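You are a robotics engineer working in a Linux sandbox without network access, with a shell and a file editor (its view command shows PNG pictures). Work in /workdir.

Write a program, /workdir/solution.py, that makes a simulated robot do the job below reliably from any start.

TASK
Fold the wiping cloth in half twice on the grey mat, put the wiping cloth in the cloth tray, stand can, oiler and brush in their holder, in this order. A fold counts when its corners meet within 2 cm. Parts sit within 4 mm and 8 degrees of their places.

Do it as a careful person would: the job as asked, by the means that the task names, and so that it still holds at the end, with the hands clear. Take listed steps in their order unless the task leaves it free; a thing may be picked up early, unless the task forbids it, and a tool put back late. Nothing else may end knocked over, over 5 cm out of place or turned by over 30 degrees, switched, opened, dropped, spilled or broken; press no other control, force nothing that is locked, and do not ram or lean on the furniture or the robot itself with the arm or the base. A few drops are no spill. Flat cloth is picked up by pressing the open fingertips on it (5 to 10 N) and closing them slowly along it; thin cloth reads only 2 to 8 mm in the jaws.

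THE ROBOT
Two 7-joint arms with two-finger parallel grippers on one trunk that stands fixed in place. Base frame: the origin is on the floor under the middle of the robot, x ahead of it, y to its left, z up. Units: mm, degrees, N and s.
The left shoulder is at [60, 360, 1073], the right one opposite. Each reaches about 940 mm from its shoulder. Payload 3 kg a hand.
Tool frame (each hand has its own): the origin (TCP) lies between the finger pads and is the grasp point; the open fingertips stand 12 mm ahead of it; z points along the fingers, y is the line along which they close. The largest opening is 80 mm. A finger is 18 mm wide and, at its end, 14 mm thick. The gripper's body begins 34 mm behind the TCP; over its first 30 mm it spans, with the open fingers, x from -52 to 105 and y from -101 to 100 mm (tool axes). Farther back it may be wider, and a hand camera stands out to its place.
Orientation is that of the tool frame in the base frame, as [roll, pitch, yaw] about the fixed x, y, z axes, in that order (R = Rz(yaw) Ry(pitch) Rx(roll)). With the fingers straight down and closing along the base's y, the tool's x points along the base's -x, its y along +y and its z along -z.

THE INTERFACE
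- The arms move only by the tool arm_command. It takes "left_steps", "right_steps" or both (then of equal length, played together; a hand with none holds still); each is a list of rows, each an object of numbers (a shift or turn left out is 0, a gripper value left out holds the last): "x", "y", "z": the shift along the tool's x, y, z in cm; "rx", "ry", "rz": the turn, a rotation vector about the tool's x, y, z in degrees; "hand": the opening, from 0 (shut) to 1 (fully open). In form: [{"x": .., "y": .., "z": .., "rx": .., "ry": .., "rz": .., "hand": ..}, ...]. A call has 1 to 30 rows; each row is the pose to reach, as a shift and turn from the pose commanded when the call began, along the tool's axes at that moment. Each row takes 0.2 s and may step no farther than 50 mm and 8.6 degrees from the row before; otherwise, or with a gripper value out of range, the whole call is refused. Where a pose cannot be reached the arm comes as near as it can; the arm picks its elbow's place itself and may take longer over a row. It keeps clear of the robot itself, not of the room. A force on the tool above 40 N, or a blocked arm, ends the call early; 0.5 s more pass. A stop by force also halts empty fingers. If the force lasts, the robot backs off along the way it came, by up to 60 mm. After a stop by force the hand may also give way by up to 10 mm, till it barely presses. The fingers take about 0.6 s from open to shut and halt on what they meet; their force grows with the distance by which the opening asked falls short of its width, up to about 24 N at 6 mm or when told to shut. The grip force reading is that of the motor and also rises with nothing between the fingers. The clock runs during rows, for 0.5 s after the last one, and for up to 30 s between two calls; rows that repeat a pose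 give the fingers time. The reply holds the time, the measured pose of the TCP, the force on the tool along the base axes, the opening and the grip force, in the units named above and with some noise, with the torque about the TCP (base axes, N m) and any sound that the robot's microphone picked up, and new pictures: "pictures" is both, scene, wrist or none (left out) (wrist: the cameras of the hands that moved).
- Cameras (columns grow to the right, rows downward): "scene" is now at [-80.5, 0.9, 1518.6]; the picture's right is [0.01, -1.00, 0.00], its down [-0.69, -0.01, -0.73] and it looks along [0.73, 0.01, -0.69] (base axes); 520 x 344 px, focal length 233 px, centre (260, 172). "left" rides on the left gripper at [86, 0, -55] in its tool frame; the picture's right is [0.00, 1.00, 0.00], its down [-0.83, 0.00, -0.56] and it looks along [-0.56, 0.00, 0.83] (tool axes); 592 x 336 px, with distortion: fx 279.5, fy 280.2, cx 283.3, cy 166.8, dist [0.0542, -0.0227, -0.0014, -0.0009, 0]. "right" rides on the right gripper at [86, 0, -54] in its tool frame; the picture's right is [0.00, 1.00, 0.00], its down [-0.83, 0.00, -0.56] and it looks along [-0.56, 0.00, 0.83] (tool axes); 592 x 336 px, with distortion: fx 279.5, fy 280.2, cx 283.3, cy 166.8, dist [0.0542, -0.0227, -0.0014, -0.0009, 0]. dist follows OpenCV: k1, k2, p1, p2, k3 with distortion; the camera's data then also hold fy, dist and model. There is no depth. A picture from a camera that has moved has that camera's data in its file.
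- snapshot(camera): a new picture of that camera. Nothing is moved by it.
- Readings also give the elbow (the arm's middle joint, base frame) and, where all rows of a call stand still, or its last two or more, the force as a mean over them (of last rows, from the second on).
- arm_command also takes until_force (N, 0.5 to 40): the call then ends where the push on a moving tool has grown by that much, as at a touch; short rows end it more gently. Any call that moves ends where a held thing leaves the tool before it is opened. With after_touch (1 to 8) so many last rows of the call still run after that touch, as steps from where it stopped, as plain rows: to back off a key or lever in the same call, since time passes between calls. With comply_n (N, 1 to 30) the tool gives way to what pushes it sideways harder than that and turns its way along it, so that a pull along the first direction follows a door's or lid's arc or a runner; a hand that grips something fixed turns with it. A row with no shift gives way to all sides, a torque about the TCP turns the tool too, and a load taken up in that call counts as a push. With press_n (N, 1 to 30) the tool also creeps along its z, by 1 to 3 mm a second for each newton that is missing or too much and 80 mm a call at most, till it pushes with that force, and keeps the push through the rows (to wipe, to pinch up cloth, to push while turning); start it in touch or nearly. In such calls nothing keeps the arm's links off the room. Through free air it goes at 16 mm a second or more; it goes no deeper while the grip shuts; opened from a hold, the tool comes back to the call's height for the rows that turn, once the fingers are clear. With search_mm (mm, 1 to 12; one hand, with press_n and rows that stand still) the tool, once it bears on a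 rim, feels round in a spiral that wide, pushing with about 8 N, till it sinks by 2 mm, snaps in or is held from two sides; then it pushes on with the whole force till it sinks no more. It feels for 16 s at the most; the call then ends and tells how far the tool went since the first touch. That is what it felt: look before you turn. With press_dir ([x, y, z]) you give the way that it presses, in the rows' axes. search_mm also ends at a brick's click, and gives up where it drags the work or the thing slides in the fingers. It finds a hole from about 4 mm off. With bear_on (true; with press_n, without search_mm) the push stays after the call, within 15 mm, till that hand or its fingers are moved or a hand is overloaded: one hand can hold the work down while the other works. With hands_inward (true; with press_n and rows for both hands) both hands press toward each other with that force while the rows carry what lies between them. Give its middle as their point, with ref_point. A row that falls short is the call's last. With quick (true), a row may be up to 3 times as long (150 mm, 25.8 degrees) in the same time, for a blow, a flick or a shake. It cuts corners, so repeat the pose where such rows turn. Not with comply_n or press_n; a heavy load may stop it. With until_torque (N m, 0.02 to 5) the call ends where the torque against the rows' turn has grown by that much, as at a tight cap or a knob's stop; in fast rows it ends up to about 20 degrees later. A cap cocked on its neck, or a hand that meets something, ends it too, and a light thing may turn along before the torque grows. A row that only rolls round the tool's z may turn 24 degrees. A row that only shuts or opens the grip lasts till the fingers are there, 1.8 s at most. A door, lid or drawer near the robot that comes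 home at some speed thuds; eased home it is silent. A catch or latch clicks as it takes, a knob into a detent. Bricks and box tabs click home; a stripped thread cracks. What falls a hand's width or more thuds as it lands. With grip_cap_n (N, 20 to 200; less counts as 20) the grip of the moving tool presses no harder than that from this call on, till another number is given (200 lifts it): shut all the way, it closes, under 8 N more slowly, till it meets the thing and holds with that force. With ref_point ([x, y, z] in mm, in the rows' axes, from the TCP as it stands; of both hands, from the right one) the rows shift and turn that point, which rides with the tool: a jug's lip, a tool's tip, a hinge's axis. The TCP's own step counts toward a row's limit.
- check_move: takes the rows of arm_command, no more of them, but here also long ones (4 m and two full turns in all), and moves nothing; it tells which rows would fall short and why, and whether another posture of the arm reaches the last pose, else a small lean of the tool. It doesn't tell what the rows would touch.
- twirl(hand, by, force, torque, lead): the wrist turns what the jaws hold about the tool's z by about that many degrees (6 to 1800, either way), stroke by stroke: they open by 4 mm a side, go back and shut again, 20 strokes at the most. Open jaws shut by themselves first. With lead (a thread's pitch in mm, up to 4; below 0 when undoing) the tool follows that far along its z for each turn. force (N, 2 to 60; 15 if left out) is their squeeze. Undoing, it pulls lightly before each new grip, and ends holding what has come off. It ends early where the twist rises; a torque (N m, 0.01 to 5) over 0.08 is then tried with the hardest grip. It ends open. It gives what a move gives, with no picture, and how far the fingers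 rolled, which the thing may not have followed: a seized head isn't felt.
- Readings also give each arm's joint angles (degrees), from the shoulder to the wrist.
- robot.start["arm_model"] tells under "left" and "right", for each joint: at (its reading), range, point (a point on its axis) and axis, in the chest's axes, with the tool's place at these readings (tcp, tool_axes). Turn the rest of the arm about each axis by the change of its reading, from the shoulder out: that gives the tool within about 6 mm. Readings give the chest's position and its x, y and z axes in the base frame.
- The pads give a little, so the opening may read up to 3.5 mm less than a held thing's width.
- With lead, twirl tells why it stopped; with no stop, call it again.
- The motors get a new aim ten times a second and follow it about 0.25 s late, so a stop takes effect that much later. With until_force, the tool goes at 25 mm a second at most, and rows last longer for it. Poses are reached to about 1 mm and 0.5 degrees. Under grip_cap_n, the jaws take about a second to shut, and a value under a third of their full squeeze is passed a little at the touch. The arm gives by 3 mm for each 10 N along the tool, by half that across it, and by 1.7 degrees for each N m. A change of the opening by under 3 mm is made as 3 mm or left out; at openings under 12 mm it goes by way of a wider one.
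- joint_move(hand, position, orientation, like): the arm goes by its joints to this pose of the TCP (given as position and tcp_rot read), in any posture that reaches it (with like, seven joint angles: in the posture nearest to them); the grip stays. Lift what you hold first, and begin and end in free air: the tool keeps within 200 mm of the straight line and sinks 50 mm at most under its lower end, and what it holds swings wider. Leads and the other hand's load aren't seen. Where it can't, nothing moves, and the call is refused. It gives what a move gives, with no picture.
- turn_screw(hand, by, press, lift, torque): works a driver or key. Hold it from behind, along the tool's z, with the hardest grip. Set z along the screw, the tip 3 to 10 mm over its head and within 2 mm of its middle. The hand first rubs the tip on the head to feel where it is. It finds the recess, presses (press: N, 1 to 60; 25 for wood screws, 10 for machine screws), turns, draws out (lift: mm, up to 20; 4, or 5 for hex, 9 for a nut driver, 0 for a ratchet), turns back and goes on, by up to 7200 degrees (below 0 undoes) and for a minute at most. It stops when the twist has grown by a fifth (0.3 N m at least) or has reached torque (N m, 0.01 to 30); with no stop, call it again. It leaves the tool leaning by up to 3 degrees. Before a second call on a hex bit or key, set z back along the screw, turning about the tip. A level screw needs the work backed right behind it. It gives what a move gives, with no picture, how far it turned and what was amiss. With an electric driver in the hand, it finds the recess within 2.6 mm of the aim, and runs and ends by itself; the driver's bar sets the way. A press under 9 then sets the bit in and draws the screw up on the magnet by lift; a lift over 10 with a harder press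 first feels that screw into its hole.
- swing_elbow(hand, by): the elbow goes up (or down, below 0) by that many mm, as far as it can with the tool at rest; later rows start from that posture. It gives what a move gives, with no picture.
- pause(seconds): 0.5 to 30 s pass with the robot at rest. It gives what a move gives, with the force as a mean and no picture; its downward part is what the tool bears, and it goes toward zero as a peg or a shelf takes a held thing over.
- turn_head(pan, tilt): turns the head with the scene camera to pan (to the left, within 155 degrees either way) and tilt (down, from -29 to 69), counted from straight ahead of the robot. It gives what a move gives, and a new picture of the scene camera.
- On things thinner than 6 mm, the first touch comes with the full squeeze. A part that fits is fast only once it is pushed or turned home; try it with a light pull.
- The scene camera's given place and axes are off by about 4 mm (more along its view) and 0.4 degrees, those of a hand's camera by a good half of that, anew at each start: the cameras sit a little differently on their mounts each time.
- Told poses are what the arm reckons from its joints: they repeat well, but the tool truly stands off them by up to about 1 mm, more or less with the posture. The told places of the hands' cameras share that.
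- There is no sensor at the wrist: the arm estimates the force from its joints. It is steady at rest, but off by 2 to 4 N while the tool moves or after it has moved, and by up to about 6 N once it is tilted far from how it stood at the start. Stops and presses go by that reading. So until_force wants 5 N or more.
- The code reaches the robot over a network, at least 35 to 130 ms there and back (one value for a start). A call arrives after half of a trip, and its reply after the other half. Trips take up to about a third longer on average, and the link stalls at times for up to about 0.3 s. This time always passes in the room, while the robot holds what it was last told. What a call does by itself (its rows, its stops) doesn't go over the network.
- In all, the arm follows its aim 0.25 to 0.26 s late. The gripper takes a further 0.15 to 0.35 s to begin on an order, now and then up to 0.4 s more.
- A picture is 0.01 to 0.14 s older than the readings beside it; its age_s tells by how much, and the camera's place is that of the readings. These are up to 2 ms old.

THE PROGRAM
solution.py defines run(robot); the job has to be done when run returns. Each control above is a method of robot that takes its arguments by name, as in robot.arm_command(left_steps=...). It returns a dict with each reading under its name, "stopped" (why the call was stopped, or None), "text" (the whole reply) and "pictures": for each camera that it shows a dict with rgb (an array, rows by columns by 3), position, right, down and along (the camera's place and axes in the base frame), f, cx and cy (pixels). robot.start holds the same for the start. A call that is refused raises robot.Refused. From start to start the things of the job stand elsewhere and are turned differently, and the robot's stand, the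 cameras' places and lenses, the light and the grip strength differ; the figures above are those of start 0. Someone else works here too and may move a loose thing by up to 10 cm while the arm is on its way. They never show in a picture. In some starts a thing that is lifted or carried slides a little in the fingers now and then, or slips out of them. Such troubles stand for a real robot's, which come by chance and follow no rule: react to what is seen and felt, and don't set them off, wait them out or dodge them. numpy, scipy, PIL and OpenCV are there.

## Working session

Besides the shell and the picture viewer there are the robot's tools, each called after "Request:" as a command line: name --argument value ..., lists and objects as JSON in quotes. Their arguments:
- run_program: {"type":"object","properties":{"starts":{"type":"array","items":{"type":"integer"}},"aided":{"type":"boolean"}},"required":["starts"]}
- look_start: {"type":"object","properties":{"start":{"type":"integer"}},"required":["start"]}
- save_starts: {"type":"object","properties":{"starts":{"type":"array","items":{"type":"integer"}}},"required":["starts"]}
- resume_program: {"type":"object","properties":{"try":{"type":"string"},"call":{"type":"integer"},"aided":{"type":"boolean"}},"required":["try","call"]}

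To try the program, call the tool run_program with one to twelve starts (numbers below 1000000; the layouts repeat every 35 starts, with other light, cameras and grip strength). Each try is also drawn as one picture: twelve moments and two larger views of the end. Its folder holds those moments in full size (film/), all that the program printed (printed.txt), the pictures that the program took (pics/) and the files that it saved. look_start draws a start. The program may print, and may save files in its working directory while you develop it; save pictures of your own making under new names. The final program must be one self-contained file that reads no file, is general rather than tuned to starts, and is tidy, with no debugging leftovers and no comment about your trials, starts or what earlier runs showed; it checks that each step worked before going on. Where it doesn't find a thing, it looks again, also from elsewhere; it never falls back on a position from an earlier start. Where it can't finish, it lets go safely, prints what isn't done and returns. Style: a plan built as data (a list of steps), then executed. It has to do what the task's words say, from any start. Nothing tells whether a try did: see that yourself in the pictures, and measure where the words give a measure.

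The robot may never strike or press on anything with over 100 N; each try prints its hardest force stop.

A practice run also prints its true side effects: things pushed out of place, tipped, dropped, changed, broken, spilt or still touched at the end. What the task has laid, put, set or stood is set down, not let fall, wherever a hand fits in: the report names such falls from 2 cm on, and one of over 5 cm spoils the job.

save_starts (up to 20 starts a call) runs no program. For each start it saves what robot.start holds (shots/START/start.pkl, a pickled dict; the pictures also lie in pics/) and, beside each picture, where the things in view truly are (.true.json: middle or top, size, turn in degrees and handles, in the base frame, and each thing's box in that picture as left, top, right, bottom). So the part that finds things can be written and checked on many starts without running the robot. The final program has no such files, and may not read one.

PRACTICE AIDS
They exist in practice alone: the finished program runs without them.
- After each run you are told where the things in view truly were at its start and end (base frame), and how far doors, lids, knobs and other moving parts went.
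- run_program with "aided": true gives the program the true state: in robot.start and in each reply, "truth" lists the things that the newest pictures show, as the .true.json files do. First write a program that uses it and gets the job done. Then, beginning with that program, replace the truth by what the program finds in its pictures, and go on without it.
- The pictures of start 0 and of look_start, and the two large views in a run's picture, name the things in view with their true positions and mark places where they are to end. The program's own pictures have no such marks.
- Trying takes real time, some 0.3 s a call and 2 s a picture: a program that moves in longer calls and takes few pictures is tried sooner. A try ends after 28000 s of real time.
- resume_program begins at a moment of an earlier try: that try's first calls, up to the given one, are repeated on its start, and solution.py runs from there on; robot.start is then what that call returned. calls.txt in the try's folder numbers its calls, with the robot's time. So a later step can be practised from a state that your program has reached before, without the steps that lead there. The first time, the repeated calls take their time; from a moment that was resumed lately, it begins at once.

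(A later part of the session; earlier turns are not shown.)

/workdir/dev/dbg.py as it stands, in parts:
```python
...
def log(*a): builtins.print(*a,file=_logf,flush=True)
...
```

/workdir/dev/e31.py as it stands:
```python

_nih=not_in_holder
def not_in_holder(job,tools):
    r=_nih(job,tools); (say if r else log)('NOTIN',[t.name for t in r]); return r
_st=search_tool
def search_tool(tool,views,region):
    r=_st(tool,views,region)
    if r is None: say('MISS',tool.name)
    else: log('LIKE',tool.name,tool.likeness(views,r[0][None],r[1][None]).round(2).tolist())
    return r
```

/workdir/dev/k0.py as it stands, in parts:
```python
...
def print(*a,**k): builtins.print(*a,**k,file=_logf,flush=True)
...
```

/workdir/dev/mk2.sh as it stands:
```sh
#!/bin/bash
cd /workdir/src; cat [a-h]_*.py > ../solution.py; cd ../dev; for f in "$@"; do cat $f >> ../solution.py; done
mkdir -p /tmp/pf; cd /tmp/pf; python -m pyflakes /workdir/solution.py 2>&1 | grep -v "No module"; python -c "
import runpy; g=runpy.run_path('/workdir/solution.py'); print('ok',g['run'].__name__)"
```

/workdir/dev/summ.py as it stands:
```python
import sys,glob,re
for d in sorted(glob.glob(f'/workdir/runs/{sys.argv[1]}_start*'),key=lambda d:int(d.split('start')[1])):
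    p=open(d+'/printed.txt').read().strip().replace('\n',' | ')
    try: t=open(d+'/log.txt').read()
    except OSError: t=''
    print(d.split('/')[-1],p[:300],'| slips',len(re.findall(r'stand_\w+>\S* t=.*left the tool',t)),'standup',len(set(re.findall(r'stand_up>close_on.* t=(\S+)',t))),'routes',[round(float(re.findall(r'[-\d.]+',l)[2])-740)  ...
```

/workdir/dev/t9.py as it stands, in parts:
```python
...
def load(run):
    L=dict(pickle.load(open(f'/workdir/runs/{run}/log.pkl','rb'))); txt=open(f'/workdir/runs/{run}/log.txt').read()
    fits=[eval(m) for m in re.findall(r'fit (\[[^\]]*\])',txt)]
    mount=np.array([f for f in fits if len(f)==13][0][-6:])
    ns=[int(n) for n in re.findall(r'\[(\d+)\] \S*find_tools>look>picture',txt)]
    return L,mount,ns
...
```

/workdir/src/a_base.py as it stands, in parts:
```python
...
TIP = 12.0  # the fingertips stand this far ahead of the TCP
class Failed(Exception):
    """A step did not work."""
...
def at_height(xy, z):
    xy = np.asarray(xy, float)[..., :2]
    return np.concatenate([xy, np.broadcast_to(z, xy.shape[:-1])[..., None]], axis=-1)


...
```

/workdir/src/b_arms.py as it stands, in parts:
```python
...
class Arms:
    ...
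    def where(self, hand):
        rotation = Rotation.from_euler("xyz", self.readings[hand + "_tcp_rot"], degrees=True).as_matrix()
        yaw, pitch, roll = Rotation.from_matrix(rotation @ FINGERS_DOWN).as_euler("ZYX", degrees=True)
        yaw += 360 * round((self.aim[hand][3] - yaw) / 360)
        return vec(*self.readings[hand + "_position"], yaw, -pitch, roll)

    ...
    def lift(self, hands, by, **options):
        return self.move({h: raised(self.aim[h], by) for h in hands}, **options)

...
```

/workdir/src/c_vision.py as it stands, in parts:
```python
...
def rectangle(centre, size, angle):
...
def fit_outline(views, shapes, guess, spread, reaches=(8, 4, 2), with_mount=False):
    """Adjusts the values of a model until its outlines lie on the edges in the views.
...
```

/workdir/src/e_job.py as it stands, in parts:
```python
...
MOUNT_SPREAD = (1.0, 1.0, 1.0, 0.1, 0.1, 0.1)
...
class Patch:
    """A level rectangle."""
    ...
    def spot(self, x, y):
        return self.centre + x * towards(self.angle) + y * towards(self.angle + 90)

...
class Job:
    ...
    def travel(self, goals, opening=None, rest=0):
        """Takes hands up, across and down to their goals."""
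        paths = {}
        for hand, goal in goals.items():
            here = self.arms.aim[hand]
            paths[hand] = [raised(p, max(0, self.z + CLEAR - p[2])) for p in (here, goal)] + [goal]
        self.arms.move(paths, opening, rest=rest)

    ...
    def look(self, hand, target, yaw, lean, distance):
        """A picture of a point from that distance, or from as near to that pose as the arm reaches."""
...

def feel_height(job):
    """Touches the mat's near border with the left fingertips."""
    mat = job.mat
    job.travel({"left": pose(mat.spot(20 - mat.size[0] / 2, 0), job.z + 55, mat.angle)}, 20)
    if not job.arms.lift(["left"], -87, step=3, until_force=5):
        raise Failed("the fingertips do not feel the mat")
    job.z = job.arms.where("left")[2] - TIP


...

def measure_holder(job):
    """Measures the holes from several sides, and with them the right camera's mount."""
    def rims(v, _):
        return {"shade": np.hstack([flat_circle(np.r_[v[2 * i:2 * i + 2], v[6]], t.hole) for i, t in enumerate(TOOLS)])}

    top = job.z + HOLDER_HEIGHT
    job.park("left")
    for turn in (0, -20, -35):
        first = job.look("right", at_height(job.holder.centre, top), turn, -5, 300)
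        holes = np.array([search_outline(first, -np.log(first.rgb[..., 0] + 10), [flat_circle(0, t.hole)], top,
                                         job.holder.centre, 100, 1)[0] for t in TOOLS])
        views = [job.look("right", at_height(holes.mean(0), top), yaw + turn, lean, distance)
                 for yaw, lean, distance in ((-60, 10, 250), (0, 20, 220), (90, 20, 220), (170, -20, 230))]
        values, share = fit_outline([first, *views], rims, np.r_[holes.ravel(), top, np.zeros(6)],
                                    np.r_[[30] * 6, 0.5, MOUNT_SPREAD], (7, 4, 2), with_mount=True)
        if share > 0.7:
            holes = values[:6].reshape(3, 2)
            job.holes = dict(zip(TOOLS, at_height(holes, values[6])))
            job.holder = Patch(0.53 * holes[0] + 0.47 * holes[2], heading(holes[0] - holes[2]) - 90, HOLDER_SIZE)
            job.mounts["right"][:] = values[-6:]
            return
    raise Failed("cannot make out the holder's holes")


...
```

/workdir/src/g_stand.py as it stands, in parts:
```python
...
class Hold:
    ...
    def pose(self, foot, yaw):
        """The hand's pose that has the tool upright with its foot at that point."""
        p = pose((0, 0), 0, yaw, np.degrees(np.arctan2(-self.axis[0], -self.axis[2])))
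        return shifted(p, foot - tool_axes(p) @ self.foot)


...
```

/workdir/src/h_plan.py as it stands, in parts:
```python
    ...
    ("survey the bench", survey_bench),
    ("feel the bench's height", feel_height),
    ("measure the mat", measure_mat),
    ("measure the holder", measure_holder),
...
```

```bash
cd /workdir/src; python - <<'EOF'
s=open('e_job.py').read()
a=s.index('def feel_height'); b=s.index('def measure_holder')
s=s[:a]+'''def fit_mat(job, views, height_spread):
    """Fits the mat's edges, and with them its height and the left camera's mount. False where they do not fit."""
    mat = job.mat
    values, share = fit_outline(views, lambda v, _: {"light": rectangle(v[:3], v[4:6], v[3])},
                                np.r_[mat.centre, job.z, mat.angle, mat.size, np.zeros(6)],
                                np.r_[30, 30, height_spread, 30, 30, 30, MOUNT_SPREAD], (36, 20, 8, 4, 2), with_mount=True)
    if share > 0.6:
        job.mat, job.z = Patch(values[:2], values[3], tuple(values[4:6])), values[2]
        job.mounts["left"][:] = values[-6:]
    return share > 0.6


def feel_height(job):
    """Touches the mat's near border with the left fingertips."""
    job.travel({"left": pose(job.mat.spot(12 - job.mat.size[0] / 2, 0), job.z + TIP + 12, job.mat.angle)}, 20, rest=1)
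    if not job.arms.lift(["left"], -24, step=1.2, until_force=5):
        raise Failed("the fingertips do not feel the mat")
    job.z = job.arms.where("left")[2] - TIP


def measure_mat(job):
    """Measures the mat from several sides, and its height by touch."""
    mat = job.mat
    sights = ((-40, 0, 0, -10, 450), (-130, -130, 50, 10, 330), (-130, -130, 0, 20, 330),
              (-150, -100, -165, -20, 350), (-60, -80, -90, 0, 380))  # point on the mat, yaw, lean, distance
    for turn in (0, 20, 35):
        views = [job.look("left", at_height(mat.spot(x, y), job.z), mat.angle + yaw + turn, lean, distance)
                 for x, y, yaw, lean, distance in sights]
        if fit_mat(job, views, 30):
            feel_height(job)
            if fit_mat(job, views, 0.1):
                return
    raise Failed("cannot make out the mat's edges")


'''+s[b:]
open('e_job.py','w').write(s)
s=open('h_plan.py').read()
s=s.replace('''    ("feel the bench's height", feel_height),\n''','')
open('h_plan.py','w').write(s)
EOF
cd ../dev; ./mk2.sh dbg.py e31.py; sed -i 's/len(f)==13/len(f)==13/' t9.py
```

```text
ok run
```

Request:
run_program --starts '[63,64,65,66,67,68,69,70,71,72,73,74]' --aided true

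```text
start 63: the program ran to its end; ended at 462 s after 204 calls; force stops 0; side effects: none; picture: runs/044_start63/film.png
truly, at the start (base frame, mm): wiping cloth middle [765.0, 195.0, 742.0], its own corners [[604.0, 327.0, 741.0], [633.0, 33.0, 741.0], [926.0, 79.0, 741.0], [899.0, 343.0, 741.0]], 95% lying open; grey mat top [760.0, 200.0, 740.0], turned -90.0 degrees; cloth tray top [818.0, -135.0, 744.0], turned -90.0 degrees; cleaner can middle [776.0, -356.0, 802.0], turned -97.0 degrees; oiler middle [676.0, -283.0, 792.0], turned -90.0 degrees; dusting brush middle [723.0, -322.0, 799.0], turned -71.0 degrees
truly, at the end (base frame, mm): wiping cloth middle [820.0, -135.0, 748.0], its own corners [[750.0, -204.0, 747.0], [748.0, -210.0, 749.0], [748.0, -207.0, 750.0], [754.0, -203.0, 745.0]], 26% lying open; grey mat top [760.0, 200.0, 740.0], turned -90.0 degrees; cloth tray top [818.0, -135.0, 744.0], turned -90.0 degrees; cleaner can middle [642.0, -82.0, 808.0], turned -98.0 degrees; oiler middle [642.0, -144.0, 798.0], turned -45.0 degrees; dusting brush middle [643.0, -193.0, 805.0], turned -57.0 degrees
fold 6 fold 6 put  10 [551.2 -18.3]

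start 64: the program ran to its end; ended at 452 s after 195 calls; force stops 0; side effects: none; picture: runs/044_start64/film.png
truly, at the start (base frame, mm): wiping cloth middle [765.0, 195.0, 742.0], its own corners [[604.0, 327.0, 741.0], [633.0, 33.0, 741.0], [926.0, 79.0, 741.0], [899.0, 343.0, 741.0]], 95% lying open; grey mat top [760.0, 200.0, 740.0], turned -90.0 degrees; cloth tray top [818.0, -135.0, 744.0], turned -90.0 degrees; cleaner can middle [642.0, -325.0, 802.0], turned -125.0 degrees; oiler middle [708.0, -314.0, 792.0], turned -101.0 degrees; dusting brush middle [866.0, -308.0, 799.0], turned -97.0 degrees
truly, at the end (base frame, mm): wiping cloth middle [818.0, -133.0, 748.0], its own corners [[743.0, -199.0, 747.0], [740.0, -200.0, 749.0], [742.0, -198.0, 750.0], [749.0, -199.0, 745.0]], 26% lying open; grey mat top [760.0, 200.0, 740.0], turned -90.0 degrees; cloth tray top [818.0, -135.0, 744.0], turned -90.0 degrees; cleaner can middle [642.0, -82.0, 808.0], turned -125.0 degrees; oiler middle [642.0, -142.0, 798.0], turned -70.0 degrees; dusting brush middle [642.0, -192.0, 805.0], turned -82.0 degrees
fold 4 fold 5 put  10 [550.8 -15.2]

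start 65: the program ran to its end; ended at 477 s after 196 calls; force stops 0; side effects: none; picture: runs/044_start65/film.png
truly, at the start (base frame, mm): wiping cloth middle [765.0, 195.0, 742.0], its own corners [[604.0, 327.0, 741.0], [633.0, 33.0, 741.0], [926.0, 79.0, 741.0], [899.0, 343.0, 741.0]], 95% lying open; grey mat top [760.0, 200.0, 740.0], turned -90.0 degrees; cloth tray top [818.0, -135.0, 744.0], turned -90.0 degrees; cleaner can middle [606.0, -334.0, 802.0], turned -94.0 degrees; oiler middle [723.0, -290.0, 792.0], turned -74.0 degrees; dusting brush middle [771.0, -314.0, 799.0], turned -108.0 degrees
truly, at the end (base frame, mm): wiping cloth middle [825.0, -136.0, 748.0], its own corners [[752.0, -206.0, 747.0], [753.0, -208.0, 749.0], [756.0, -207.0, 750.0], [756.0, -206.0, 745.0]], 25% lying open; grey mat top [760.0, 200.0, 740.0], turned -90.0 degrees; cloth tray top [818.0, -135.0, 744.0], turned -90.0 degrees; cleaner can middle [641.0, -82.0, 808.0], turned -95.0 degrees; oiler middle [642.0, -142.0, 798.0], turned -29.0 degrees; dusting brush middle [642.0, -193.0, 805.0], turned -81.0 degrees
fold 5 fold 12 put  5 [550.4 -15.7]

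start 66: the program ran to its end; ended at 451 s after 195 calls; force stops 0; side effects: none; picture: runs/044_start66/film.png
truly, at the start (base frame, mm): wiping cloth middle [765.0, 195.0, 742.0], its own corners [[604.0, 327.0, 741.0], [633.0, 33.0, 741.0], [926.0, 79.0, 741.0], [899.0, 343.0, 741.0]], 95% lying open; grey mat top [760.0, 200.0, 740.0], turned -90.0 degrees; cloth tray top [818.0, -135.0, 744.0], turned -90.0 degrees; cleaner can middle [614.0, -290.0, 802.0], turned -122.0 degrees; oiler middle [680.0, -290.0, 792.0], turned -108.0 degrees; dusting brush middle [733.0, -349.0, 799.0], turned -118.0 degrees
truly, at the end (base frame, mm): wiping cloth middle [820.0, -136.0, 748.0], its own corners [[748.0, -201.0, 747.0], [742.0, -205.0, 749.0], [743.0, -202.0, 750.0], [751.0, -202.0, 745.0]], 26% lying open; grey mat top [760.0, 200.0, 740.0], turned -90.0 degrees; cloth tray top [818.0, -135.0, 744.0], turned -90.0 degrees; cleaner can middle [642.0, -84.0, 808.0], turned -121.0 degrees; oiler middle [642.0, -143.0, 798.0], turned -63.0 degrees; dusting brush middle [642.0, -192.0, 805.0], turned -103.0 degrees
fold 4 fold 8 put  10 [549.1 -15.2]

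start 67: the program ran to its end; ended at 480 s after 197 calls; force stops 0; side effects: none; picture: runs/044_start67/film.png
truly, at the start (base frame, mm): wiping cloth middle [765.0, 195.0, 742.0], its own corners [[604.0, 327.0, 741.0], [633.0, 33.0, 741.0], [926.0, 79.0, 741.0], [899.0, 343.0, 741.0]], 95% lying open; grey mat top [760.0, 200.0, 740.0], turned -90.0 degrees; cloth tray top [818.0, -135.0, 744.0], turned -90.0 degrees; cleaner can middle [616.0, -349.0, 802.0], turned -105.0 degrees; oiler middle [614.0, -278.0, 792.0], turned -86.0 degrees; dusting brush middle [744.0, -324.0, 799.0], turned -63.0 degrees
truly, at the end (base frame, mm): wiping cloth middle [817.0, -135.0, 748.0], its own corners [[747.0, -203.0, 747.0], [741.0, -207.0, 749.0], [742.0, -204.0, 750.0], [750.0, -201.0, 745.0]], 26% lying open; grey mat top [760.0, 200.0, 740.0], turned -90.0 degrees; cloth tray top [818.0, -135.0, 744.0], turned -90.0 degrees; cleaner can middle [643.0, -84.0, 808.0], turned -101.0 degrees; oiler middle [643.0, -143.0, 798.0], turned -56.0 degrees; dusting brush middle [643.0, -194.0, 805.0], turned -48.0 degrees
fold 4 fold 9 put  12 [549.8 -16.5]

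start 68: the program ran to its end; ended at 477 s after 197 calls; force stops 0; side effects: none; picture: runs/044_start68/film.png
truly, at the start (base frame, mm): wiping cloth middle [765.0, 195.0, 742.0], its own corners [[604.0, 327.0, 741.0], [633.0, 33.0, 741.0], [926.0, 79.0, 741.0], [899.0, 343.0, 741.0]], 95% lying open; grey mat top [760.0, 200.0, 740.0], turned -90.0 degrees; cloth tray top [818.0, -135.0, 744.0], turned -90.0 degrees; cleaner can middle [635.0, -315.0, 802.0], turned -101.0 degrees; oiler middle [714.0, -278.0, 792.0], turned -103.0 degrees; dusting brush middle [781.0, -290.0, 799.0], turned -50.0 degrees; cloth tray middle [818.0, -135.0, 755.0], turned -90.0 degrees
truly, at the end (base frame, mm): wiping cloth middle [820.0, -136.0, 748.0], its own corners [[750.0, -205.0, 747.0], [744.0, -207.0, 749.0], [745.0, -204.0, 750.0], [753.0, -203.0, 745.0]], 24% lying open; grey mat top [760.0, 200.0, 740.0], turned -90.0 degrees; cloth tray top [818.0, -135.0, 744.0], turned -90.0 degrees; cleaner can middle [643.0, -83.0, 808.0], turned -100.0 degrees; oiler middle [643.0, -144.0, 798.0], turned -68.0 degrees; dusting brush middle [641.0, -194.0, 805.0], turned -20.0 degrees
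fold 5 fold 5 put  11 [550. -17.]

start 69: the program ran to its end; ended at 449 s after 195 calls; force stops 0; side effects: none; picture: runs/044_start69/film.png
truly, at the start (base frame, mm): wiping cloth middle [765.0, 195.0, 742.0], its own corners [[604.0, 327.0, 741.0], [633.0, 33.0, 741.0], [926.0, 79.0, 741.0], [899.0, 343.0, 741.0]], 95% lying open; grey mat top [760.0, 200.0, 740.0], turned -90.0 degrees; cloth tray top [818.0, -135.0, 744.0], turned -90.0 degrees; cleaner can middle [625.0, -284.0, 802.0], turned -121.0 degrees; oiler middle [704.0, -354.0, 792.0], turned -87.0 degrees; dusting brush middle [836.0, -293.0, 799.0], turned -57.0 degrees; cloth tray middle [818.0, -135.0, 755.0], turned -90.0 degrees
truly, at the end (base frame, mm): wiping cloth middle [819.0, -135.0, 748.0], its own corners [[749.0, -204.0, 747.0], [744.0, -207.0, 748.0], [745.0, -204.0, 750.0], [753.0, -203.0, 745.0]], 24% lying open; grey mat top [760.0, 200.0, 740.0], turned -90.0 degrees; cloth tray top [818.0, -135.0, 744.0], turned -90.0 degrees; cleaner can middle [641.0, -84.0, 808.0], turned -121.0 degrees; oiler middle [641.0, -143.0, 798.0], turned -57.0 degrees; dusting brush middle [642.0, -193.0, 805.0], turned -42.0 degrees
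fold 5 fold 5 put  10 [550.  -14.3]

start 70: the program ran to its end; ended at 452 s after 196 calls; force stops 0; side effects: none; picture: runs/044_start70/film.png
truly, at the start (base frame, mm): wiping cloth middle [765.0, 195.0, 742.0], its own corners [[604.0, 327.0, 741.0], [633.0, 33.0, 741.0], [926.0, 79.0, 741.0], [899.0, 343.0, 741.0]], 95% lying open; grey mat top [760.0, 200.0, 740.0], turned -90.0 degrees; cloth tray top [818.0, -135.0, 744.0], turned -90.0 degrees; cleaner can middle [654.0, -308.0, 802.0], turned -65.0 degrees; oiler middle [858.0, -324.0, 792.0], turned -79.0 degrees; dusting brush middle [785.0, -331.0, 799.0], turned -78.0 degrees
truly, at the end (base frame, mm): wiping cloth middle [820.0, -135.0, 748.0], its own corners [[748.0, -202.0, 747.0], [745.0, -205.0, 749.0], [746.0, -203.0, 750.0], [752.0, -202.0, 745.0]], 24% lying open; grey mat top [760.0, 200.0, 740.0], turned -90.0 degrees; cloth tray top [818.0, -135.0, 744.0], turned -90.0 degrees; cleaner can middle [641.0, -84.0, 808.0], turned -65.0 degrees; oiler middle [642.0, -144.0, 798.0], turned -79.0 degrees; dusting brush middle [643.0, -194.0, 805.0], turned -63.0 degrees
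fold 5 fold 5 put  9 [550.9 -17.6]

start 71: the program ran to its end; ended at 439 s after 195 calls; force stops 0; side effects: none; picture: runs/044_start71/film.png
truly, at the start (base frame, mm): wiping cloth middle [765.0, 195.0, 742.0], its own corners [[604.0, 327.0, 741.0], [633.0, 33.0, 741.0], [926.0, 79.0, 741.0], [899.0, 343.0, 741.0]], 95% lying open; grey mat top [760.0, 200.0, 740.0], turned -90.0 degrees; cloth tray top [818.0, -135.0, 744.0], turned -90.0 degrees; cleaner can middle [628.0, -323.0, 802.0], turned -94.0 degrees; oiler middle [731.0, -333.0, 792.0], turned -125.0 degrees; dusting brush middle [849.0, -315.0, 799.0], turned -89.0 degrees
truly, at the end (base frame, mm): wiping cloth middle [817.0, -134.0, 748.0], its own corners [[742.0, -198.0, 747.0], [739.0, -202.0, 749.0], [741.0, -199.0, 750.0], [747.0, -199.0, 745.0]], 26% lying open; grey mat top [760.0, 200.0, 740.0], turned -90.0 degrees; cloth tray top [818.0, -135.0, 744.0], turned -90.0 degrees; cleaner can middle [641.0, -84.0, 808.0], turned -93.0 degrees; oiler middle [641.0, -144.0, 798.0], turned -94.0 degrees; dusting brush middle [641.0, -193.0, 805.0], turned -74.0 degrees
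fold 4 fold 6 put  9 [550.1 -14.4]

start 72: the program ran to its end; ended at 461 s after 202 calls; force stops 0; side effects: none; picture: runs/044_start72/film.png
truly, at the start (base frame, mm): wiping cloth middle [765.0, 195.0, 742.0], its own corners [[604.0, 327.0, 741.0], [633.0, 33.0, 741.0], [926.0, 79.0, 741.0], [899.0, 343.0, 741.0]], 95% lying open; grey mat top [760.0, 200.0, 740.0], turned -90.0 degrees; cloth tray top [818.0, -135.0, 744.0], turned -90.0 degrees; cleaner can middle [600.0, -264.0, 802.0], turned -120.0 degrees; oiler middle [651.0, -328.0, 792.0], turned -87.0 degrees; dusting brush middle [716.0, -311.0, 799.0], turned -97.0 degrees
truly, at the end (base frame, mm): wiping cloth middle [818.0, -134.0, 748.0], its own corners [[740.0, -197.0, 747.0], [738.0, -198.0, 749.0], [740.0, -197.0, 751.0], [746.0, -198.0, 745.0]], 26% lying open; grey mat top [760.0, 200.0, 740.0], turned -90.0 degrees; cloth tray top [818.0, -135.0, 744.0], turned -90.0 degrees; cleaner can middle [641.0, -83.0, 808.0], turned -120.0 degrees; oiler middle [642.0, -142.0, 798.0], turned -57.0 degrees; dusting brush middle [642.0, -193.0, 805.0], turned -82.0 degrees
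fold 5 fold 9 put  9 [549.3 -13.1]

start 73: the program ran to its end; ended at 390 s after 144 calls; force stops 0; side effects: ck can is still touched; picture: runs/044_start73/film.png
truly, at the start (base frame, mm): wiping cloth middle [765.0, 195.0, 742.0], its own corners [[604.0, 327.0, 741.0], [633.0, 33.0, 741.0], [926.0, 79.0, 741.0], [899.0, 343.0, 741.0]], 95% lying open; grey mat top [760.0, 200.0, 740.0], turned -90.0 degrees; cloth tray top [818.0, -135.0, 744.0], turned -90.0 degrees; cleaner can middle [596.0, -336.0, 802.0], turned -70.0 degrees; oiler middle [828.0, -326.0, 792.0], turned -91.0 degrees; dusting brush middle [704.0, -327.0, 799.0], turned -98.0 degrees
truly, at the end (base frame, mm): wiping cloth middle [816.0, -132.0, 748.0], its own corners [[740.0, -197.0, 747.0], [739.0, -200.0, 749.0], [742.0, -198.0, 750.0], [748.0, -197.0, 745.0]], 26% lying open; grey mat top [760.0, 200.0, 740.0], turned -90.0 degrees; cloth tray top [818.0, -135.0, 744.0], turned -90.0 degrees; cleaner can middle [641.0, -89.0, 844.0], turned -68.0 degrees; oiler middle [828.0, -326.0, 792.0], turned -91.0 degrees; dusting brush middle [704.0, -327.0, 799.0], turned -98.0 degrees; cloth tray middle [818.0, -135.0, 755.0], turned -90.0 degrees
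ERROR stand the can in the holder Failed('the can does not go into its hole')
fold 7 fold 10 put  10 [549.9 -15. ]

start 74: the program ran to its end; ended at 471 s after 204 calls; force stops 0; side effects: none; picture: runs/044_start74/film.png
truly, at the start (base frame, mm): wiping cloth middle [765.0, 195.0, 742.0], its own corners [[604.0, 327.0, 741.0], [633.0, 33.0, 741.0], [926.0, 79.0, 741.0], [899.0, 343.0, 741.0]], 95% lying open; grey mat top [760.0, 200.0, 740.0], turned -90.0 degrees; cloth tray top [818.0, -135.0, 744.0], turned -90.0 degrees; cleaner can middle [586.0, -308.0, 802.0], turned -89.0 degrees; oiler middle [734.0, -287.0, 792.0], turned -116.0 degrees; dusting brush middle [706.0, -337.0, 799.0], turned -56.0 degrees
truly, at the end (base frame, mm): wiping cloth middle [820.0, -135.0, 748.0], its own corners [[745.0, -201.0, 747.0], [747.0, -206.0, 749.0], [749.0, -205.0, 750.0], [751.0, -201.0, 745.0]], 26% lying open; grey mat top [760.0, 200.0, 740.0], turned -90.0 degrees; cloth tray top [818.0, -135.0, 744.0], turned -90.0 degrees; cleaner can middle [641.0, -82.0, 808.0], turned -85.0 degrees; oiler middle [643.0, -143.0, 798.0], turned 19.0 degrees; dusting brush middle [643.0, -192.0, 805.0], turned -41.0 degrees
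fold 4 fold 10 put  8 [551.7 -14.1]
```

```bash
cd /workdir; python dev/summ.py 044; grep -hE "feel_height>lift" runs/044*/log.txt | cut -c1-100
```

```text
044_start63 fold 6 fold 6 put  10 [551.2 -18.3] | slips 0 standup 0 routes [26, 11, 11]
044_start64 fold 4 fold 5 put  10 [550.8 -15.2] | slips 0 standup 0 routes [10, 10, 10]
044_start65 fold 5 fold 12 put  5 [550.4 -15.7] | slips 0 standup 0 routes [10, 10, 10]
044_start66 fold 4 fold 8 put  10 [549.1 -15.2] | slips 0 standup 0 routes [10, 10, 10]
044_start67 fold 4 fold 9 put  12 [549.8 -16.5] | slips 0 standup 0 routes [10, 10, 10]
044_start68 fold 5 fold 5 put  11 [550. -17.] | slips 0 standup 0 routes [10, 10, 10]
044_start69 fold 5 fold 5 put  10 [550.  -14.3] | slips 0 standup 0 routes [10, 10, 10]
044_start70 fold 5 fold 5 put  9 [550.9 -17.6] | slips 0 standup 0 routes [10, 48, 10]
044_start71 fold 4 fold 6 put  9 [550.1 -14.4] | slips 0 standup 0 routes [10, 10, 10]
044_start72 fold 5 fold 9 put  9 [549.3 -13.1] | slips 0 standup 0 routes [10, 10, 10]
044_start73 ERROR stand the can in the holder Failed('the can does not go into its hole') | fold 7 fold 10 put  10 [549.9 -15. ] | slips 0 standup 0 routes [10]
044_start74 fold 4 fold 10 put  8 [551.7 -14.1] | slips 0 standup 0 routes [11, 11, 11]
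[16] feel_height>lift t=38.0  | l [567.2 198.8 752.6   0.1  -0.1  -0.1] F[-0.9, 0.3, 2.1] o=19.7 g=0
[16] feel_height>lift t=38.5  | l [569.4 198.9 752.3  -0.1   0.2   0.1] F[-0.2, -1.5, -0.4] o=19.5 g
[16] feel_height>lift t=38.3  | l [569.6 200.4 752.3   0.1   0.1   0. ] F[0.2, -0.4, 0.1] o=20.4 g=0
[16] feel_height>lift t=38.9  | l [568.5 201.5 752.   -0.2  -0.   -0. ] F[0.6, -0.1, -0.4] o=20.1 g=
[16] feel_height>lift t=36.3  | l [568.3 199.4 751.9  -0.1  -0.    0. ] F[0.3, -0.8, -1.4] o=19.6 g=
[16] feel_height>lift t=38.0  | l [568.3 198.7 752.4  -0.2  -0.    0.1] F[-0.9, -1.6, 0.0] o=20.5 g=
[16] feel_height>lift t=36.4  | l [569.4 200.1 752.4   0.1   0.1   0.1] F[-1.5, 1.0, 1.7] o=19.7 g=0
[16] feel_height>lift t=37.7  | l [568.5 197.9 752.2   0.3  -0.3  -0. ] F[-0.7, -0.4, 0.5] o=20.5 g=
[16] feel_height>lift t=36.8  | l [569.1 200.7 752.4  -0.1  -0.    0.1] F[-1.3, -1.0, 1.4] o=20.4 g=
[16] feel_height>lift t=36.7  | l [571.3 202.2 752.1  -0.1  -0.1  -0.1] F[-0.1, -1.5, 0.7] o=20.1 g=
[16] feel_height>lift t=37.5  | l [570.5 199.4 752.4   0.1  -0.   -0.1] F[0.9, -0.1, 1.7] o=20.0 g=0
[16] feel_height>lift t=35.8  | l [572.9 198.6 752.7   0.2   0.1  -0.1] F[-0.4, -0.7, 1.7] o=19.5 g=
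```

```bash
cd /workdir/runs; grep -A60 "^GRIP" 044_start73/log.txt | grep -v taken | cut -c1-290 | head -75; grep "fit \[" 044_start73/log.txt | head -3; for s in 63 72 74; do echo == $s; grep -A200 "^STEP stand the can" 044_start$s/log.txt | grep -E "insert|HOLD" | cut -c1-170 | head -30; done
```

```text
GRIP [ 596.3 -334.9  850.4   30.    20.     0. ] 73.7287494085578
[117] pick_up>travel t=307.3  | r [ 595.6 -335.5  890.4   30.    20.    -0. ] F[-0.9, 1.5, 0.6] o=55.0 g=0.1 
[118] pick_up>g>still_there>picture t=None right 
   share 0.88
STILL True can at [ 596.  -336.   739.5] tilt 0 err [1.6 1.8 0.9] 0.0
[119] stand_in_holder>pick_up t=309.8  | r [ 597.3 -334.6  853.5   30.    20.    -0.1] F[1.1, 0.1, 0.8] o=55.0 g=0.1 
[120] stand_in_holder>pick_up t=311.0  | r [ 598.2 -333.7  850.9   30.    20.    -0.1] F[0.9, -0.8, 1.0] o=55.0 g=0.1 
[121] pick_up>g>still_there>picture t=None right 
   share 0.7
STILL True can at [ 596.  -336.   739.5] tilt 0 err [2.3 2.1 0.9] 0.0
[122] stand_in_holder>pick_up t=312.2  | r [ 598.3 -333.7  850.9   30.    20.    -0.1] F[0.9, -0.8, 1.0] o=55.0 g=0.2 
[123] pick_up>close_on>jaws t=314.8  | r [ 598.3 -333.8  850.9   30.    20.    -0. ] F[0.9, -0.8, 1.1] o=34.5 g=25.2 
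ROUTE [ 598.3 -333.9  750.4   30. ] [ 601.2 -318.4  750.4   30. ] [ 608.3 -279.8  750.4   30. ] [ 612.6 -256.6  750.4   30. ] [ 612.6 -256.6  786.1   30. ] [642.1 -83.9 786.1  30. ]
[124] stand_in_holder>carry_to_hole t=319.6  | r [ 612.3 -257.2  896.6   30.    20.    -0.1] F[1.0, 0.8, -2.0] o=34.5 g=25.1 
[125] carry_to_hole>check>check>picture t=None right 
   share 0.98
   share 0.98
HOLD can change [-0.2  0.   1.6] err [ 3.   2.  -0.9] true tilt 0 est 0.3
[126] stand_in_holder>carry_to_hole t=323.8  | r [641.3 -83.7 897.7  30.   20.   -0.1] F[-0.8, -1.9, -0.4] o=34.5 g=25.1 
[127] carry_to_hole>insert t=325.0  | r [641.6 -83.9 894.9  30.   20.   -0.1] F[0.6, 1.2, -0.4] o=34.5 g=25.2 
[128] insert>check>check>picture t=None right 
   share 0.87
   share 0.61
HOLD can change [-0.1 -0.   0.3] err [ 3.5  1.4 -1.8] true tilt 0 est 0.3
[129] carry_to_hole>insert t=326.4  | r [641.4 -84.3 892.6  30.   20.   -0.1] F[0.3, -1.2, -0.2] o=34.5 g=24.7 
[130] carry_to_hole>insert t=327.8  | r [642.3 -83.8 886.7  30.   20.   -0.1] F[-1.1, -0.5, 0.8] o=34.5 g=24.7 stopped in row 4 (right hand): the force on the tool changed by as much as was asked; the commanded pose now lies on the row's line, as far along as the tool got
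[131] carry_to_hole>insert>jaws t=345.0  | r [644.2 -85.6 885.6  29.8  20.4   1.3] F[-0.1, 6.5, 8.4] o=34.5 g=25.2 
      ['the right tool went since the first touch: [1.9, -1.7, -0.9]']
[132] carry_to_hole>insert t=345.8  | r [645.2 -90.5 890.7  30.6  19.5  -1. ] F[0.3, -1.1, 0.7] o=34.5 g=25.1 
[133] carry_to_hole>insert t=347.1  | r [640.8 -84.7 895.7  29.8  19.7  -0.1] F[0.8, 1.2, -2.3] o=34.5 g=25.4 
[134] insert>check>check>picture t=None right 
   share 0.88
   share 0.64
HOLD can change [ 0.4  0.  -0.8] err [ 2.6  1.  -1.4] true tilt 1 est 0.9
[135] carry_to_hole>insert t=348.4  | r [640.8 -84.7 891.2  29.8  20.4  -0.2] F[0.8, -0.8, -1.0] o=34.5 g=25.4 
[136] carry_to_hole>insert t=349.7  | r [641.3 -84.8 886.3  29.8  20.4  -0.2] F[0.5, 1.3, 0.3] o=34.5 g=24.3 stopped in row 3 (right hand): the force on the tool changed by as much as was asked; the commanded pose now lies on the row's line, as far along as the tool got
[137] carry_to_hole>insert>jaws t=366.9  | r [637.7 -86.2 886.7  28.7  20.6  -0.1] F[2.1, -0.2, 8.4] o=34.5 g=25.1 
      ['the right tool went since the first touch: [-3.7, -1.8, 0.3]']
[138] carry_to_hole>insert t=367.8  | r [636.6 -86.2 889.8  30.2  20.6  -0.1] F[3.1, -0.3, -3.2] o=34.5 g=24.6 
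[139] carry_to_hole>insert t=369.0  | r [641.1 -84.8 894.4  30.2  20.6  -0.1] F[-1.9, 0.2, -0.8] o=34.5 g=25.3 
[140] insert>check>check>picture t=None right 
   share 0.89
   share 0.67
HOLD can change [-1.1  0.   1.1] err [ 4.6  1.5 -2.4] true tilt 1 est 0.8
[141] carry_to_hole>insert t=370.4  | r [641.1 -84.9 892.2  30.2  19.9  -0. ] F[1.7, 2.0, -1.4] o=34.5 g=24.8 
[142] carry_to_hole>insert t=371.7  | r [641.4 -84.6 886.1  30.2  19.9  -0. ] F[0.7, -0.8, 2.3] o=34.5 g=24.9 stopped in row 3 (right hand): the force on the tool changed by as much as was asked; the commanded pose now lies on the row's line, as far along as the tool got
[143] carry_to_hole>insert>jaws t=389.0  | r [644.5 -83.9 885.3  29.7  19.8   0.7] F[-2.6, 4.3, 5.6] o=34.5 g=24.9 
      ['the right tool went since the first touch: [3.4, 0.7, -0.9]']
[144] carry_to_hole>insert t=389.8  | r [644.4 -86.6 891.   30.1  19.6  -0.5] F[1.8, 0.8, -2.2] o=34.5 g=25.0 
Traceback (most recent call last):
  File "solution.py", line 1358, in run
    log('STEP',name); step(job,*details)
                      ~~~~^^^^^^^^^^^^^^
  File "solution.py", line 1226, in stand_in_holder
    carry_to_hole(job, tool)
== 63
HOLD can change [ 0.7  0.  -1.3] err [-0.4  1.   1.3] true tilt 0 est 0.1
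[136] carry_to_hole>insert t=337.4  | r [642.6 -82.  891.6  15.   20.3  -0.1] F[-0.3, -0.1, -1.1] o=34.3 g=42.1 
[137] insert>check>check>picture t=None right 
HOLD can change [-0.3  0.  -0.4] err [0.  0.7 1.4] true tilt 0 est 0.1
[138] carry_to_hole>insert t=338.7  | r [643.  -81.  888.6  15.   20.3  -0.1] F[0.3, 0.8, -0.2] o=34.3 g=42.5 
[139] carry_to_hole>insert t=341.4  | r [642.4 -81.2 856.8  15.   20.2  -0.1] F[0.7, 0.2, 1.6] o=34.3 g=41.9 stopped in row 10 (right hand): the force on the tool changed
HOLD oiler change [ 1.  0. -0.] err [0.3 0.4 0.9] true tilt 0 est 0.7
[162] carry_to_hole>insert t=388.6  | r [ 642.5 -142.9  867.    59.9   20.7    0. ] F[0.0, -1.8, -0.2] o=14.6 g=39.4 
[163] insert>check>check>picture t=None right 
HOLD oiler change [-0.2  0.   0. ] err [-0.1  1.7  0.4] true tilt 1 est 0.8
[164] carry_to_hole>insert t=389.7  | r [ 642.3 -141.8  864.4   59.9   20.7    0. ] F[0.6, -0.4, -0.4] o=14.6 g=39.4 
[165] carry_to_hole>insert t=392.4  | r [ 642.2 -142.   830.2   59.8   20.6    0. ] F[0.7, -0.2, 0.7] o=14.6 g=38.8 stopped in row 11 (right hand): the force on the tool 
HOLD brush change [ 0.5 -0.  -0.7] err [0.  0.7 0.8] true tilt 0 est 0.4
[188] carry_to_hole>insert t=435.9  | r [ 642.9 -191.5  873.4   45.1   20.4    0.2] F[-0.7, 0.2, -2.2] o=17.3 g=43.5 
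[189] insert>check>check>picture t=None right 
HOLD brush change [ 0.7  0.  -0.3] err [-1.3  0.8  1.2] true tilt 1 est 0.3
[190] carry_to_hole>insert t=437.0  | r [ 643.3 -191.6  870.1   45.1   20.5    0.2] F[-0.3, 1.1, -1.1] o=17.3 g=42.7 
[191] carry_to_hole>insert t=439.7  | r [ 643.2 -191.6  836.5   44.8   20.8    0.1] F[-0.7, -0.6, 0.8] o=17.3 g=43.2 stopped in row 11 (right hand): the force on the tool
== 72
HOLD can change [-0.2  0.  -1.2] err [-0.8 -0.6  0.6] true tilt 0 est 0.2
[134] carry_to_hole>insert t=333.7  | r [642.  -82.7 892.4  29.9  20.2   0. ] F[0.6, 0.1, 0.6] o=34.5 g=30.5 
[135] insert>check>check>picture t=None right 
HOLD can change [-0.1  0.   0.1] err [-0.6 -0.5  0.7] true tilt 0 est 0.3
[136] carry_to_hole>insert t=334.9  | r [641.8 -82.9 888.8  29.9  20.1   0. ] F[1.7, 2.1, -0.4] o=34.5 g=30.8 
[137] carry_to_hole>insert t=337.8  | r [641.1 -82.9 856.5  30.   19.8  -0.4] F[2.3, -0.2, 1.8] o=34.5 g=31.0 stopped in row 11 (right hand): the force on the tool change
HOLD oiler change [ 0.2  0.  -0.2] err [-1.  -0.6 -0. ] true tilt 0 est 0.2
[160] carry_to_hole>insert t=387.0  | r [ 641.5 -142.1  866.3   60.2   20.1   -0.1] F[0.1, 2.3, -0.5] o=15.0 g=30.7 
[161] insert>check>check>picture t=None right 
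HOLD oiler change [-0.4  0.  -0.6] err [-0.7 -0.7  0.9] true tilt 0 est 0.8
[162] carry_to_hole>insert t=388.4  | r [ 641.9 -142.2  862.    60.2   20.1   -0.1] F[0.0, 0.8, 2.8] o=15.0 g=31.0 
[163] carry_to_hole>insert t=391.2  | r [ 642.  -141.8  829.6   59.8   20.    -0.1] F[-0.2, -1.1, 1.1] o=15.0 g=31.3 stopped in row 11 (right hand): the force on the tool
HOLD brush change [-0.1  0.  -0.7] err [-0.3 -0.3  0.5] true tilt 0 est 0.1
[186] carry_to_hole>insert t=433.6  | r [ 641.5 -192.5  871.2   45.4   19.7   -0. ] F[1.4, 0.9, 1.0] o=17.4 g=30.4 
[187] insert>check>check>picture t=None right 
HOLD brush change [ 0.4  0.  -0.2] err [-1.3 -0.3  1. ] true tilt 0 est 0.2
[188] carry_to_hole>insert t=434.9  | r [ 641.8 -192.7  868.3   44.8   19.7   -0. ] F[1.9, 1.0, 2.4] o=17.4 g=30.8 
[189] carry_to_hole>insert t=437.8  | r [ 642.4 -192.3  835.2   44.9   19.6   -0. ] F[0.8, -0.6, 2.5] o=17.4 g=30.9 stopped in row 11 (right hand): the force on the tool 
== 74
HOLD can change [ 0.4  0.  -1.5] err [-0.5  0.1  1.7] true tilt 0 est 0.4
[134] carry_to_hole>insert t=327.7  | r [643.3 -82.5 891.4  30.   20.5  -0.1] F[-1.8, -0.8, 0.2] o=34.4 g=42.9 
[135] insert>check>check>picture t=None right 
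HOLD can change [-0.3  0.  -0.1] err [0.  0.1 2. ] true tilt 0 est 0.4
[136] carry_to_hole>insert t=328.9  | r [643.3 -82.6 889.   30.   20.5  -0.1] F[-2.4, -0.2, 2.4] o=34.4 g=42.9 
[137] carry_to_hole>insert t=330.0  | r [643.3 -82.7 886.2  30.   20.5   0. ] F[-0.7, -1.0, 0.7] o=34.4 g=43.1 stopped in row 3 (right hand): the force on the tool change
[138] carry_to_hole>insert>jaws t=349.0  | r [644.1 -81.1 857.2  31.   21.1   0.3] F[-1.9, 2.1, 7.3] o=34.2 g=42.6 
HOLD oiler change [-0.2  0.  -0.5] err [0.1 0.1 1.5] true tilt 1 est 0.9
[162] carry_to_hole>insert t=397.7  | r [ 641.9 -143.   865.    60.3   20.    -0.2] F[-0.8, -0.1, 1.5] o=14.7 g=42.7 
[163] insert>check>check>picture t=None right 
HOLD oiler change [-0.2  0.  -0. ] err [-0.6 -0.7  1. ] true tilt 1 est 1.4
[164] carry_to_hole>insert t=399.0  | r [ 642.2 -143.2  861.7   59.9   20.     0.1] F[-0.5, -0.5, 0.6] o=14.7 g=43.4 
[165] carry_to_hole>insert t=401.6  | r [ 642.6 -142.5  829.4   59.9   20.     0.1] F[-0.4, 0.3, 1.9] o=14.7 g=43.0 stopped in row 11 (right hand): the force on the tool 
HOLD brush change [ 0.6  0.  -0.9] err [-0.5 -0.6  1.4] true tilt 0 est 0.3
[188] carry_to_hole>insert t=444.7  | r [ 642.7 -193.1  871.4   45.    20.3    0.2] F[0.6, -0.3, 1.3] o=17.4 g=42.2 
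[189] insert>check>check>picture t=None right 
HOLD brush change [ 0.1  0.  -0.3] err [-0.6 -0.   1.2] true tilt 0 est 0.1
[190] carry_to_hole>insert t=445.8  | r [ 643.  -193.2  868.3   45.    20.3    0.2] F[-1.7, -1.5, 0.8] o=17.4 g=43.0 
[191] carry_to_hole>insert t=448.4  | r [ 642.5 -193.1  835.9   45.    20.3    0.2] F[-1.6, 0.5, 2.7] o=17.4 g=42.9 stopped in row 10 (right hand): the force on the tool 
```

```bash
cd /workdir/runs; python - <<'EOF'
import glob,re,numpy as np
rows=[]
for d in sorted(glob.glob('04[0-24]_start*')):
    t=open(d+'/log.txt').read()
    f=[eval(m) for m in re.findall(r'fit (\[[^\]]*\])',t)]
    h=[x for x in f if len(x)==13][0]
    m=re.findall(r'HOLD can change \[[^\]]*\] err \[([^\]]*)\]',t)
    if len(m)<2: continue
    e=np.mean([np.array(x.split(),float) for x in m[:2]],0)
    a=np.radians(30); ex=e[0]*np.cos(a)+e[1]*np.sin(a); ey=-e[0]*np.sin(a)+e[1]*np.cos(a)
    rims=len(re.findall(r'insert>jaws',t))
    rows.append([ex,ey,e[2],*h[7:],h[0]-641.6,h[1]+83,h[1]-h[5],rims])
    print(d,np.round(rows[-1],2).tolist())
r=np.array(rows); print(r.mean(0).round(2)); print(r.std(0).round(2)); print(np.corrcoef(r.T)[0].round(2))
EOF
```

```text
040_start35 [-0.08, -0.24, 0.35, -0.4, 0.7, 0.69, 0.04, -0.05, -0.0, -1.16, -0.23, 109.26, 0.0]
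040_start36 [-0.27, 0.04, 0.7, 2.22, 1.11, -0.79, -0.01, 0.09, 0.02, -0.25, -0.11, 109.74, 0.0]
040_start37 [-0.9, 0.23, 1.05, 1.43, -1.56, 1.3, 0.07, 0.12, 0.02, 0.28, 0.58, 110.57, 1.0]
040_start38 [1.4, -0.17, 0.5, -0.28, 0.32, 0.11, -0.04, -0.02, -0.01, 0.44, -0.21, 109.02, 0.0]
040_start39 [1.25, 0.37, -0.3, -0.63, -1.05, -1.24, 0.03, -0.01, 0.0, 0.51, 0.16, 109.26, 0.0]
040_start40 [-2.24, 0.31, 2.05, -0.03, 1.04, 1.87, 0.02, -0.03, 0.01, -0.43, 0.6, 110.86, 1.0]
040_start41 [-0.21, 0.24, 0.3, -1.29, 2.18, -0.11, -0.15, -0.04, -0.01, -0.17, 0.39, 110.13, 0.0]
040_start42 [-0.07, -0.13, 0.35, -0.6, 0.46, 0.31, -0.04, 0.03, -0.0, 0.92, 0.09, 110.47, 0.0]
040_start43 [-2.76, 0.32, 3.45, -1.23, 0.64, 1.33, 0.06, -0.08, 0.0, -1.09, 0.38, 111.07, 0.0]
040_start44 [-1.01, -0.45, 0.45, -2.24, -0.27, 1.27, -0.02, -0.06, -0.03, -0.58, -0.57, 109.86, 0.0]
040_start45 [0.55, 0.15, 1.5, 0.71, 0.72, 0.5, 0.03, 0.05, 0.01, 0.94, 0.12, 109.9, 1.0]
040_start46 [0.02, -0.07, 1.0, -0.55, -1.02, -0.08, 0.01, -0.01, -0.0, 0.54, -0.04, 109.88, 0.0]
041_start35 [-0.44, -0.56, 0.2, -0.33, 0.55, 0.65, 0.02, -0.06, 0.01, -1.22, -0.27, 109.29, 1.0]
041_start38 [1.49, -0.11, 0.35, -0.27, 0.31, 0.0, -0.05, -0.04, -0.01, 0.36, -0.14, 108.98, 0.0]
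041_start41 [-0.11, 0.81, 0.55, -1.35, 2.21, -0.02, -0.13, -0.02, -0.01, -0.16, 0.3, 110.07, 0.0]
041_start43 [-2.67, 0.38, 2.75, -1.3, 0.64, 1.32, 0.07, -0.07, -0.0, -1.08, 0.52, 111.12, 2.0]
041_start44 [-0.76, -0.42, 0.5, -2.2, -0.23, 1.24, -0.01, -0.08, -0.03, -0.52, -0.51, 109.9, 1.0]
041_start46 [0.46, -0.5, 0.7, -0.53, -1.09, -0.06, 0.01, -0.01, -0.01, 0.55, 0.0, 109.92, 0.0]
041_start47 [0.98, 0.59, -0.65, 0.1, 0.79, 0.17, -0.02, -0.04, 0.01, -0.73, -0.61, 108.62, 0.0]
041_start48 [-0.48, 0.16, 1.55, 0.33, 0.87, -0.23, -0.05, 0.02, -0.0, -0.1, -0.43, 109.96, 0.0]
041_start49 [0.33, -0.42, 2.0, 0.94, 1.91, 0.33, -0.1, 0.06, -0.0, 1.41, -0.45, 110.3, 1.0]
041_start50 [-0.19, 0.17, 1.35, 0.2, 1.22, 1.06, -0.08, 0.06, -0.0, 0.81, 0.67, 110.34, 0.0]
041_start51 [0.41, -0.7, 1.3, -0.62, 0.6, 0.72, -0.03, -0.09, -0.01, 0.82, -0.39, 109.68, 0.0]
041_start52 [0.82, -0.59, -0.35, -1.19, 2.9, -0.28, -0.16, -0.04, -0.0, 0.92, -0.86, 109.36, 0.0]
042_start44 [-1.87, 2.06, 0.3, -2.17, -0.29, 1.24, -0.03, -0.1, -0.02, -0.49, -0.53, 109.91, 1.0]
042_start53 [0.15, 0.95, -0.45, 0.52, -1.81, -0.38, 0.01, 0.03, -0.0, -0.56, 0.62, 109.56, 0.0]
042_start54 [1.11, -0.87, -0.75, -0.92, -0.05, 0.17, 0.05, -0.01, -0.0, 1.17, -1.54, 108.88, 0.0]
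042_start55 [0.02, 0.04, 1.4, 1.42, 1.93, 1.32, -0.01, 0.02, 0.01, -0.16, 0.71, 110.01, 1.0]
042_start56 [1.32, 1.09, 0.4, 0.26, -0.39, 0.39, -0.02, 0.05, -0.0, 0.0, 0.45, 109.34, 0.0]
042_start57 [1.17, 0.02, -0.85, -0.96, 0.04, -0.28, 0.04, -0.07, -0.0, 0.17, 0.65, 109.36, 0.0]
042_start58 [0.19, -0.17, 3.05, 1.49, 1.4, 1.35, -0.05, 0.09, 0.02, 0.63, 1.33, 110.58, 0.0]
042_start59 [0.58, 0.3, 0.3, 0.79, 1.44, 0.95, -0.01, 0.05, 0.03, 0.2, -0.39, 109.41, 0.0]
042_start60 [-1.33, -0.1, 0.05, -1.14, 0.64, 1.57, -0.05, -0.05, -0.01, -0.62, -0.01, 110.11, 0.0]
042_start61 [-0.87, -0.01, 0.35, -0.78, -0.82, 0.72, 0.03, -0.06, -0.01, -0.74, -0.03, 110.05, 0.0]
042_start62 [0.16, -0.32, -0.2, -1.7, -0.88, -0.7, 0.05, -0.04, -0.01, 0.05, -1.05, 109.44, 0.0]
042_start63 [0.24, 0.32, 3.1, 1.52, 2.76, 0.38, -0.09, 0.01, 0.0, -0.04, 0.71, 109.92, 0.0]
044_start63 [0.25, 0.84, 1.35, 1.38, 1.77, 0.7, -0.11, 0.0, 0.01, 0.42, 0.99, 110.39, 0.0]
044_start64 [-1.43, -0.68, 1.05, 0.86, 0.64, 1.76, 0.02, 0.01, 0.02, -0.21, -0.42, 110.28, 0.0]
044_start65 [-0.4, 0.11, 1.7, -0.17, 0.67, 2.09, 0.01, -0.07, 0.0, -0.14, 1.22, 110.38, 1.0]
044_start66 [-0.76, -0.42, 1.65, 1.29, 1.02, 1.07, -0.08, 0.05, -0.0, 1.1, -0.74, 110.34, 0.0]
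044_start67 [0.25, 0.03, 1.25, -0.51, 0.69, -0.11, -0.06, -0.01, -0.0, 1.25, -0.22, 110.51, 2.0]
044_start68 [3.43, -0.36, -3.5, -0.29, -0.88, -2.06, 0.03, 0.0, 0.0, 0.35, -3.49, 107.12, 2.0]
044_start69 [0.3, 0.23, 0.2, -1.38, 1.36, 0.96, -0.07, -0.05, -0.0, -0.36, -0.01, 109.37, 0.0]
044_start70 [1.87, -0.27, -0.75, 2.49, 0.42, 0.32, -0.01, 0.11, 0.04, 0.78, -0.78, 108.94, 0.0]
044_start71 [0.39, -0.52, -0.85, 2.34, -0.06, -1.06, 0.0, 0.07, 0.01, -0.32, -0.94, 108.88, 0.0]
044_start72 [-0.88, -0.13, 0.65, -0.16, 0.18, 1.37, 0.01, -0.02, 0.0, -0.39, 0.24, 110.05, 0.0]
044_start73 [3.66, -0.15, -1.35, -1.83, -0.55, -2.39, -0.02, -0.08, -0.02, 0.45, -0.95, 107.65, 3.0]
044_start74 [-0.17, 0.21, 1.85, 1.35, 1.85, 1.12, -0.09, 0.04, 0.0, 0.86, 0.54, 110.64, 1.0]
[ 6.0000e-02  3.0000e-02  6.6000e-01 -1.1000e-01  5.2000e-01  4.3000e-01
 -2.0000e-02 -1.0000e-02  0.0000e+00  9.0000e-02 -1.0000e-01  1.0976e+02
  4.0000e-01]
[1.24 0.52 1.23 1.21 1.07 0.94 0.06 0.06 0.01 0.67 0.79 0.77 0.7 ]
[ 1.   -0.2  -0.65  0.12 -0.13 -0.74 -0.13  0.17  0.05  0.49 -0.44 -0.83
  0.14]
```

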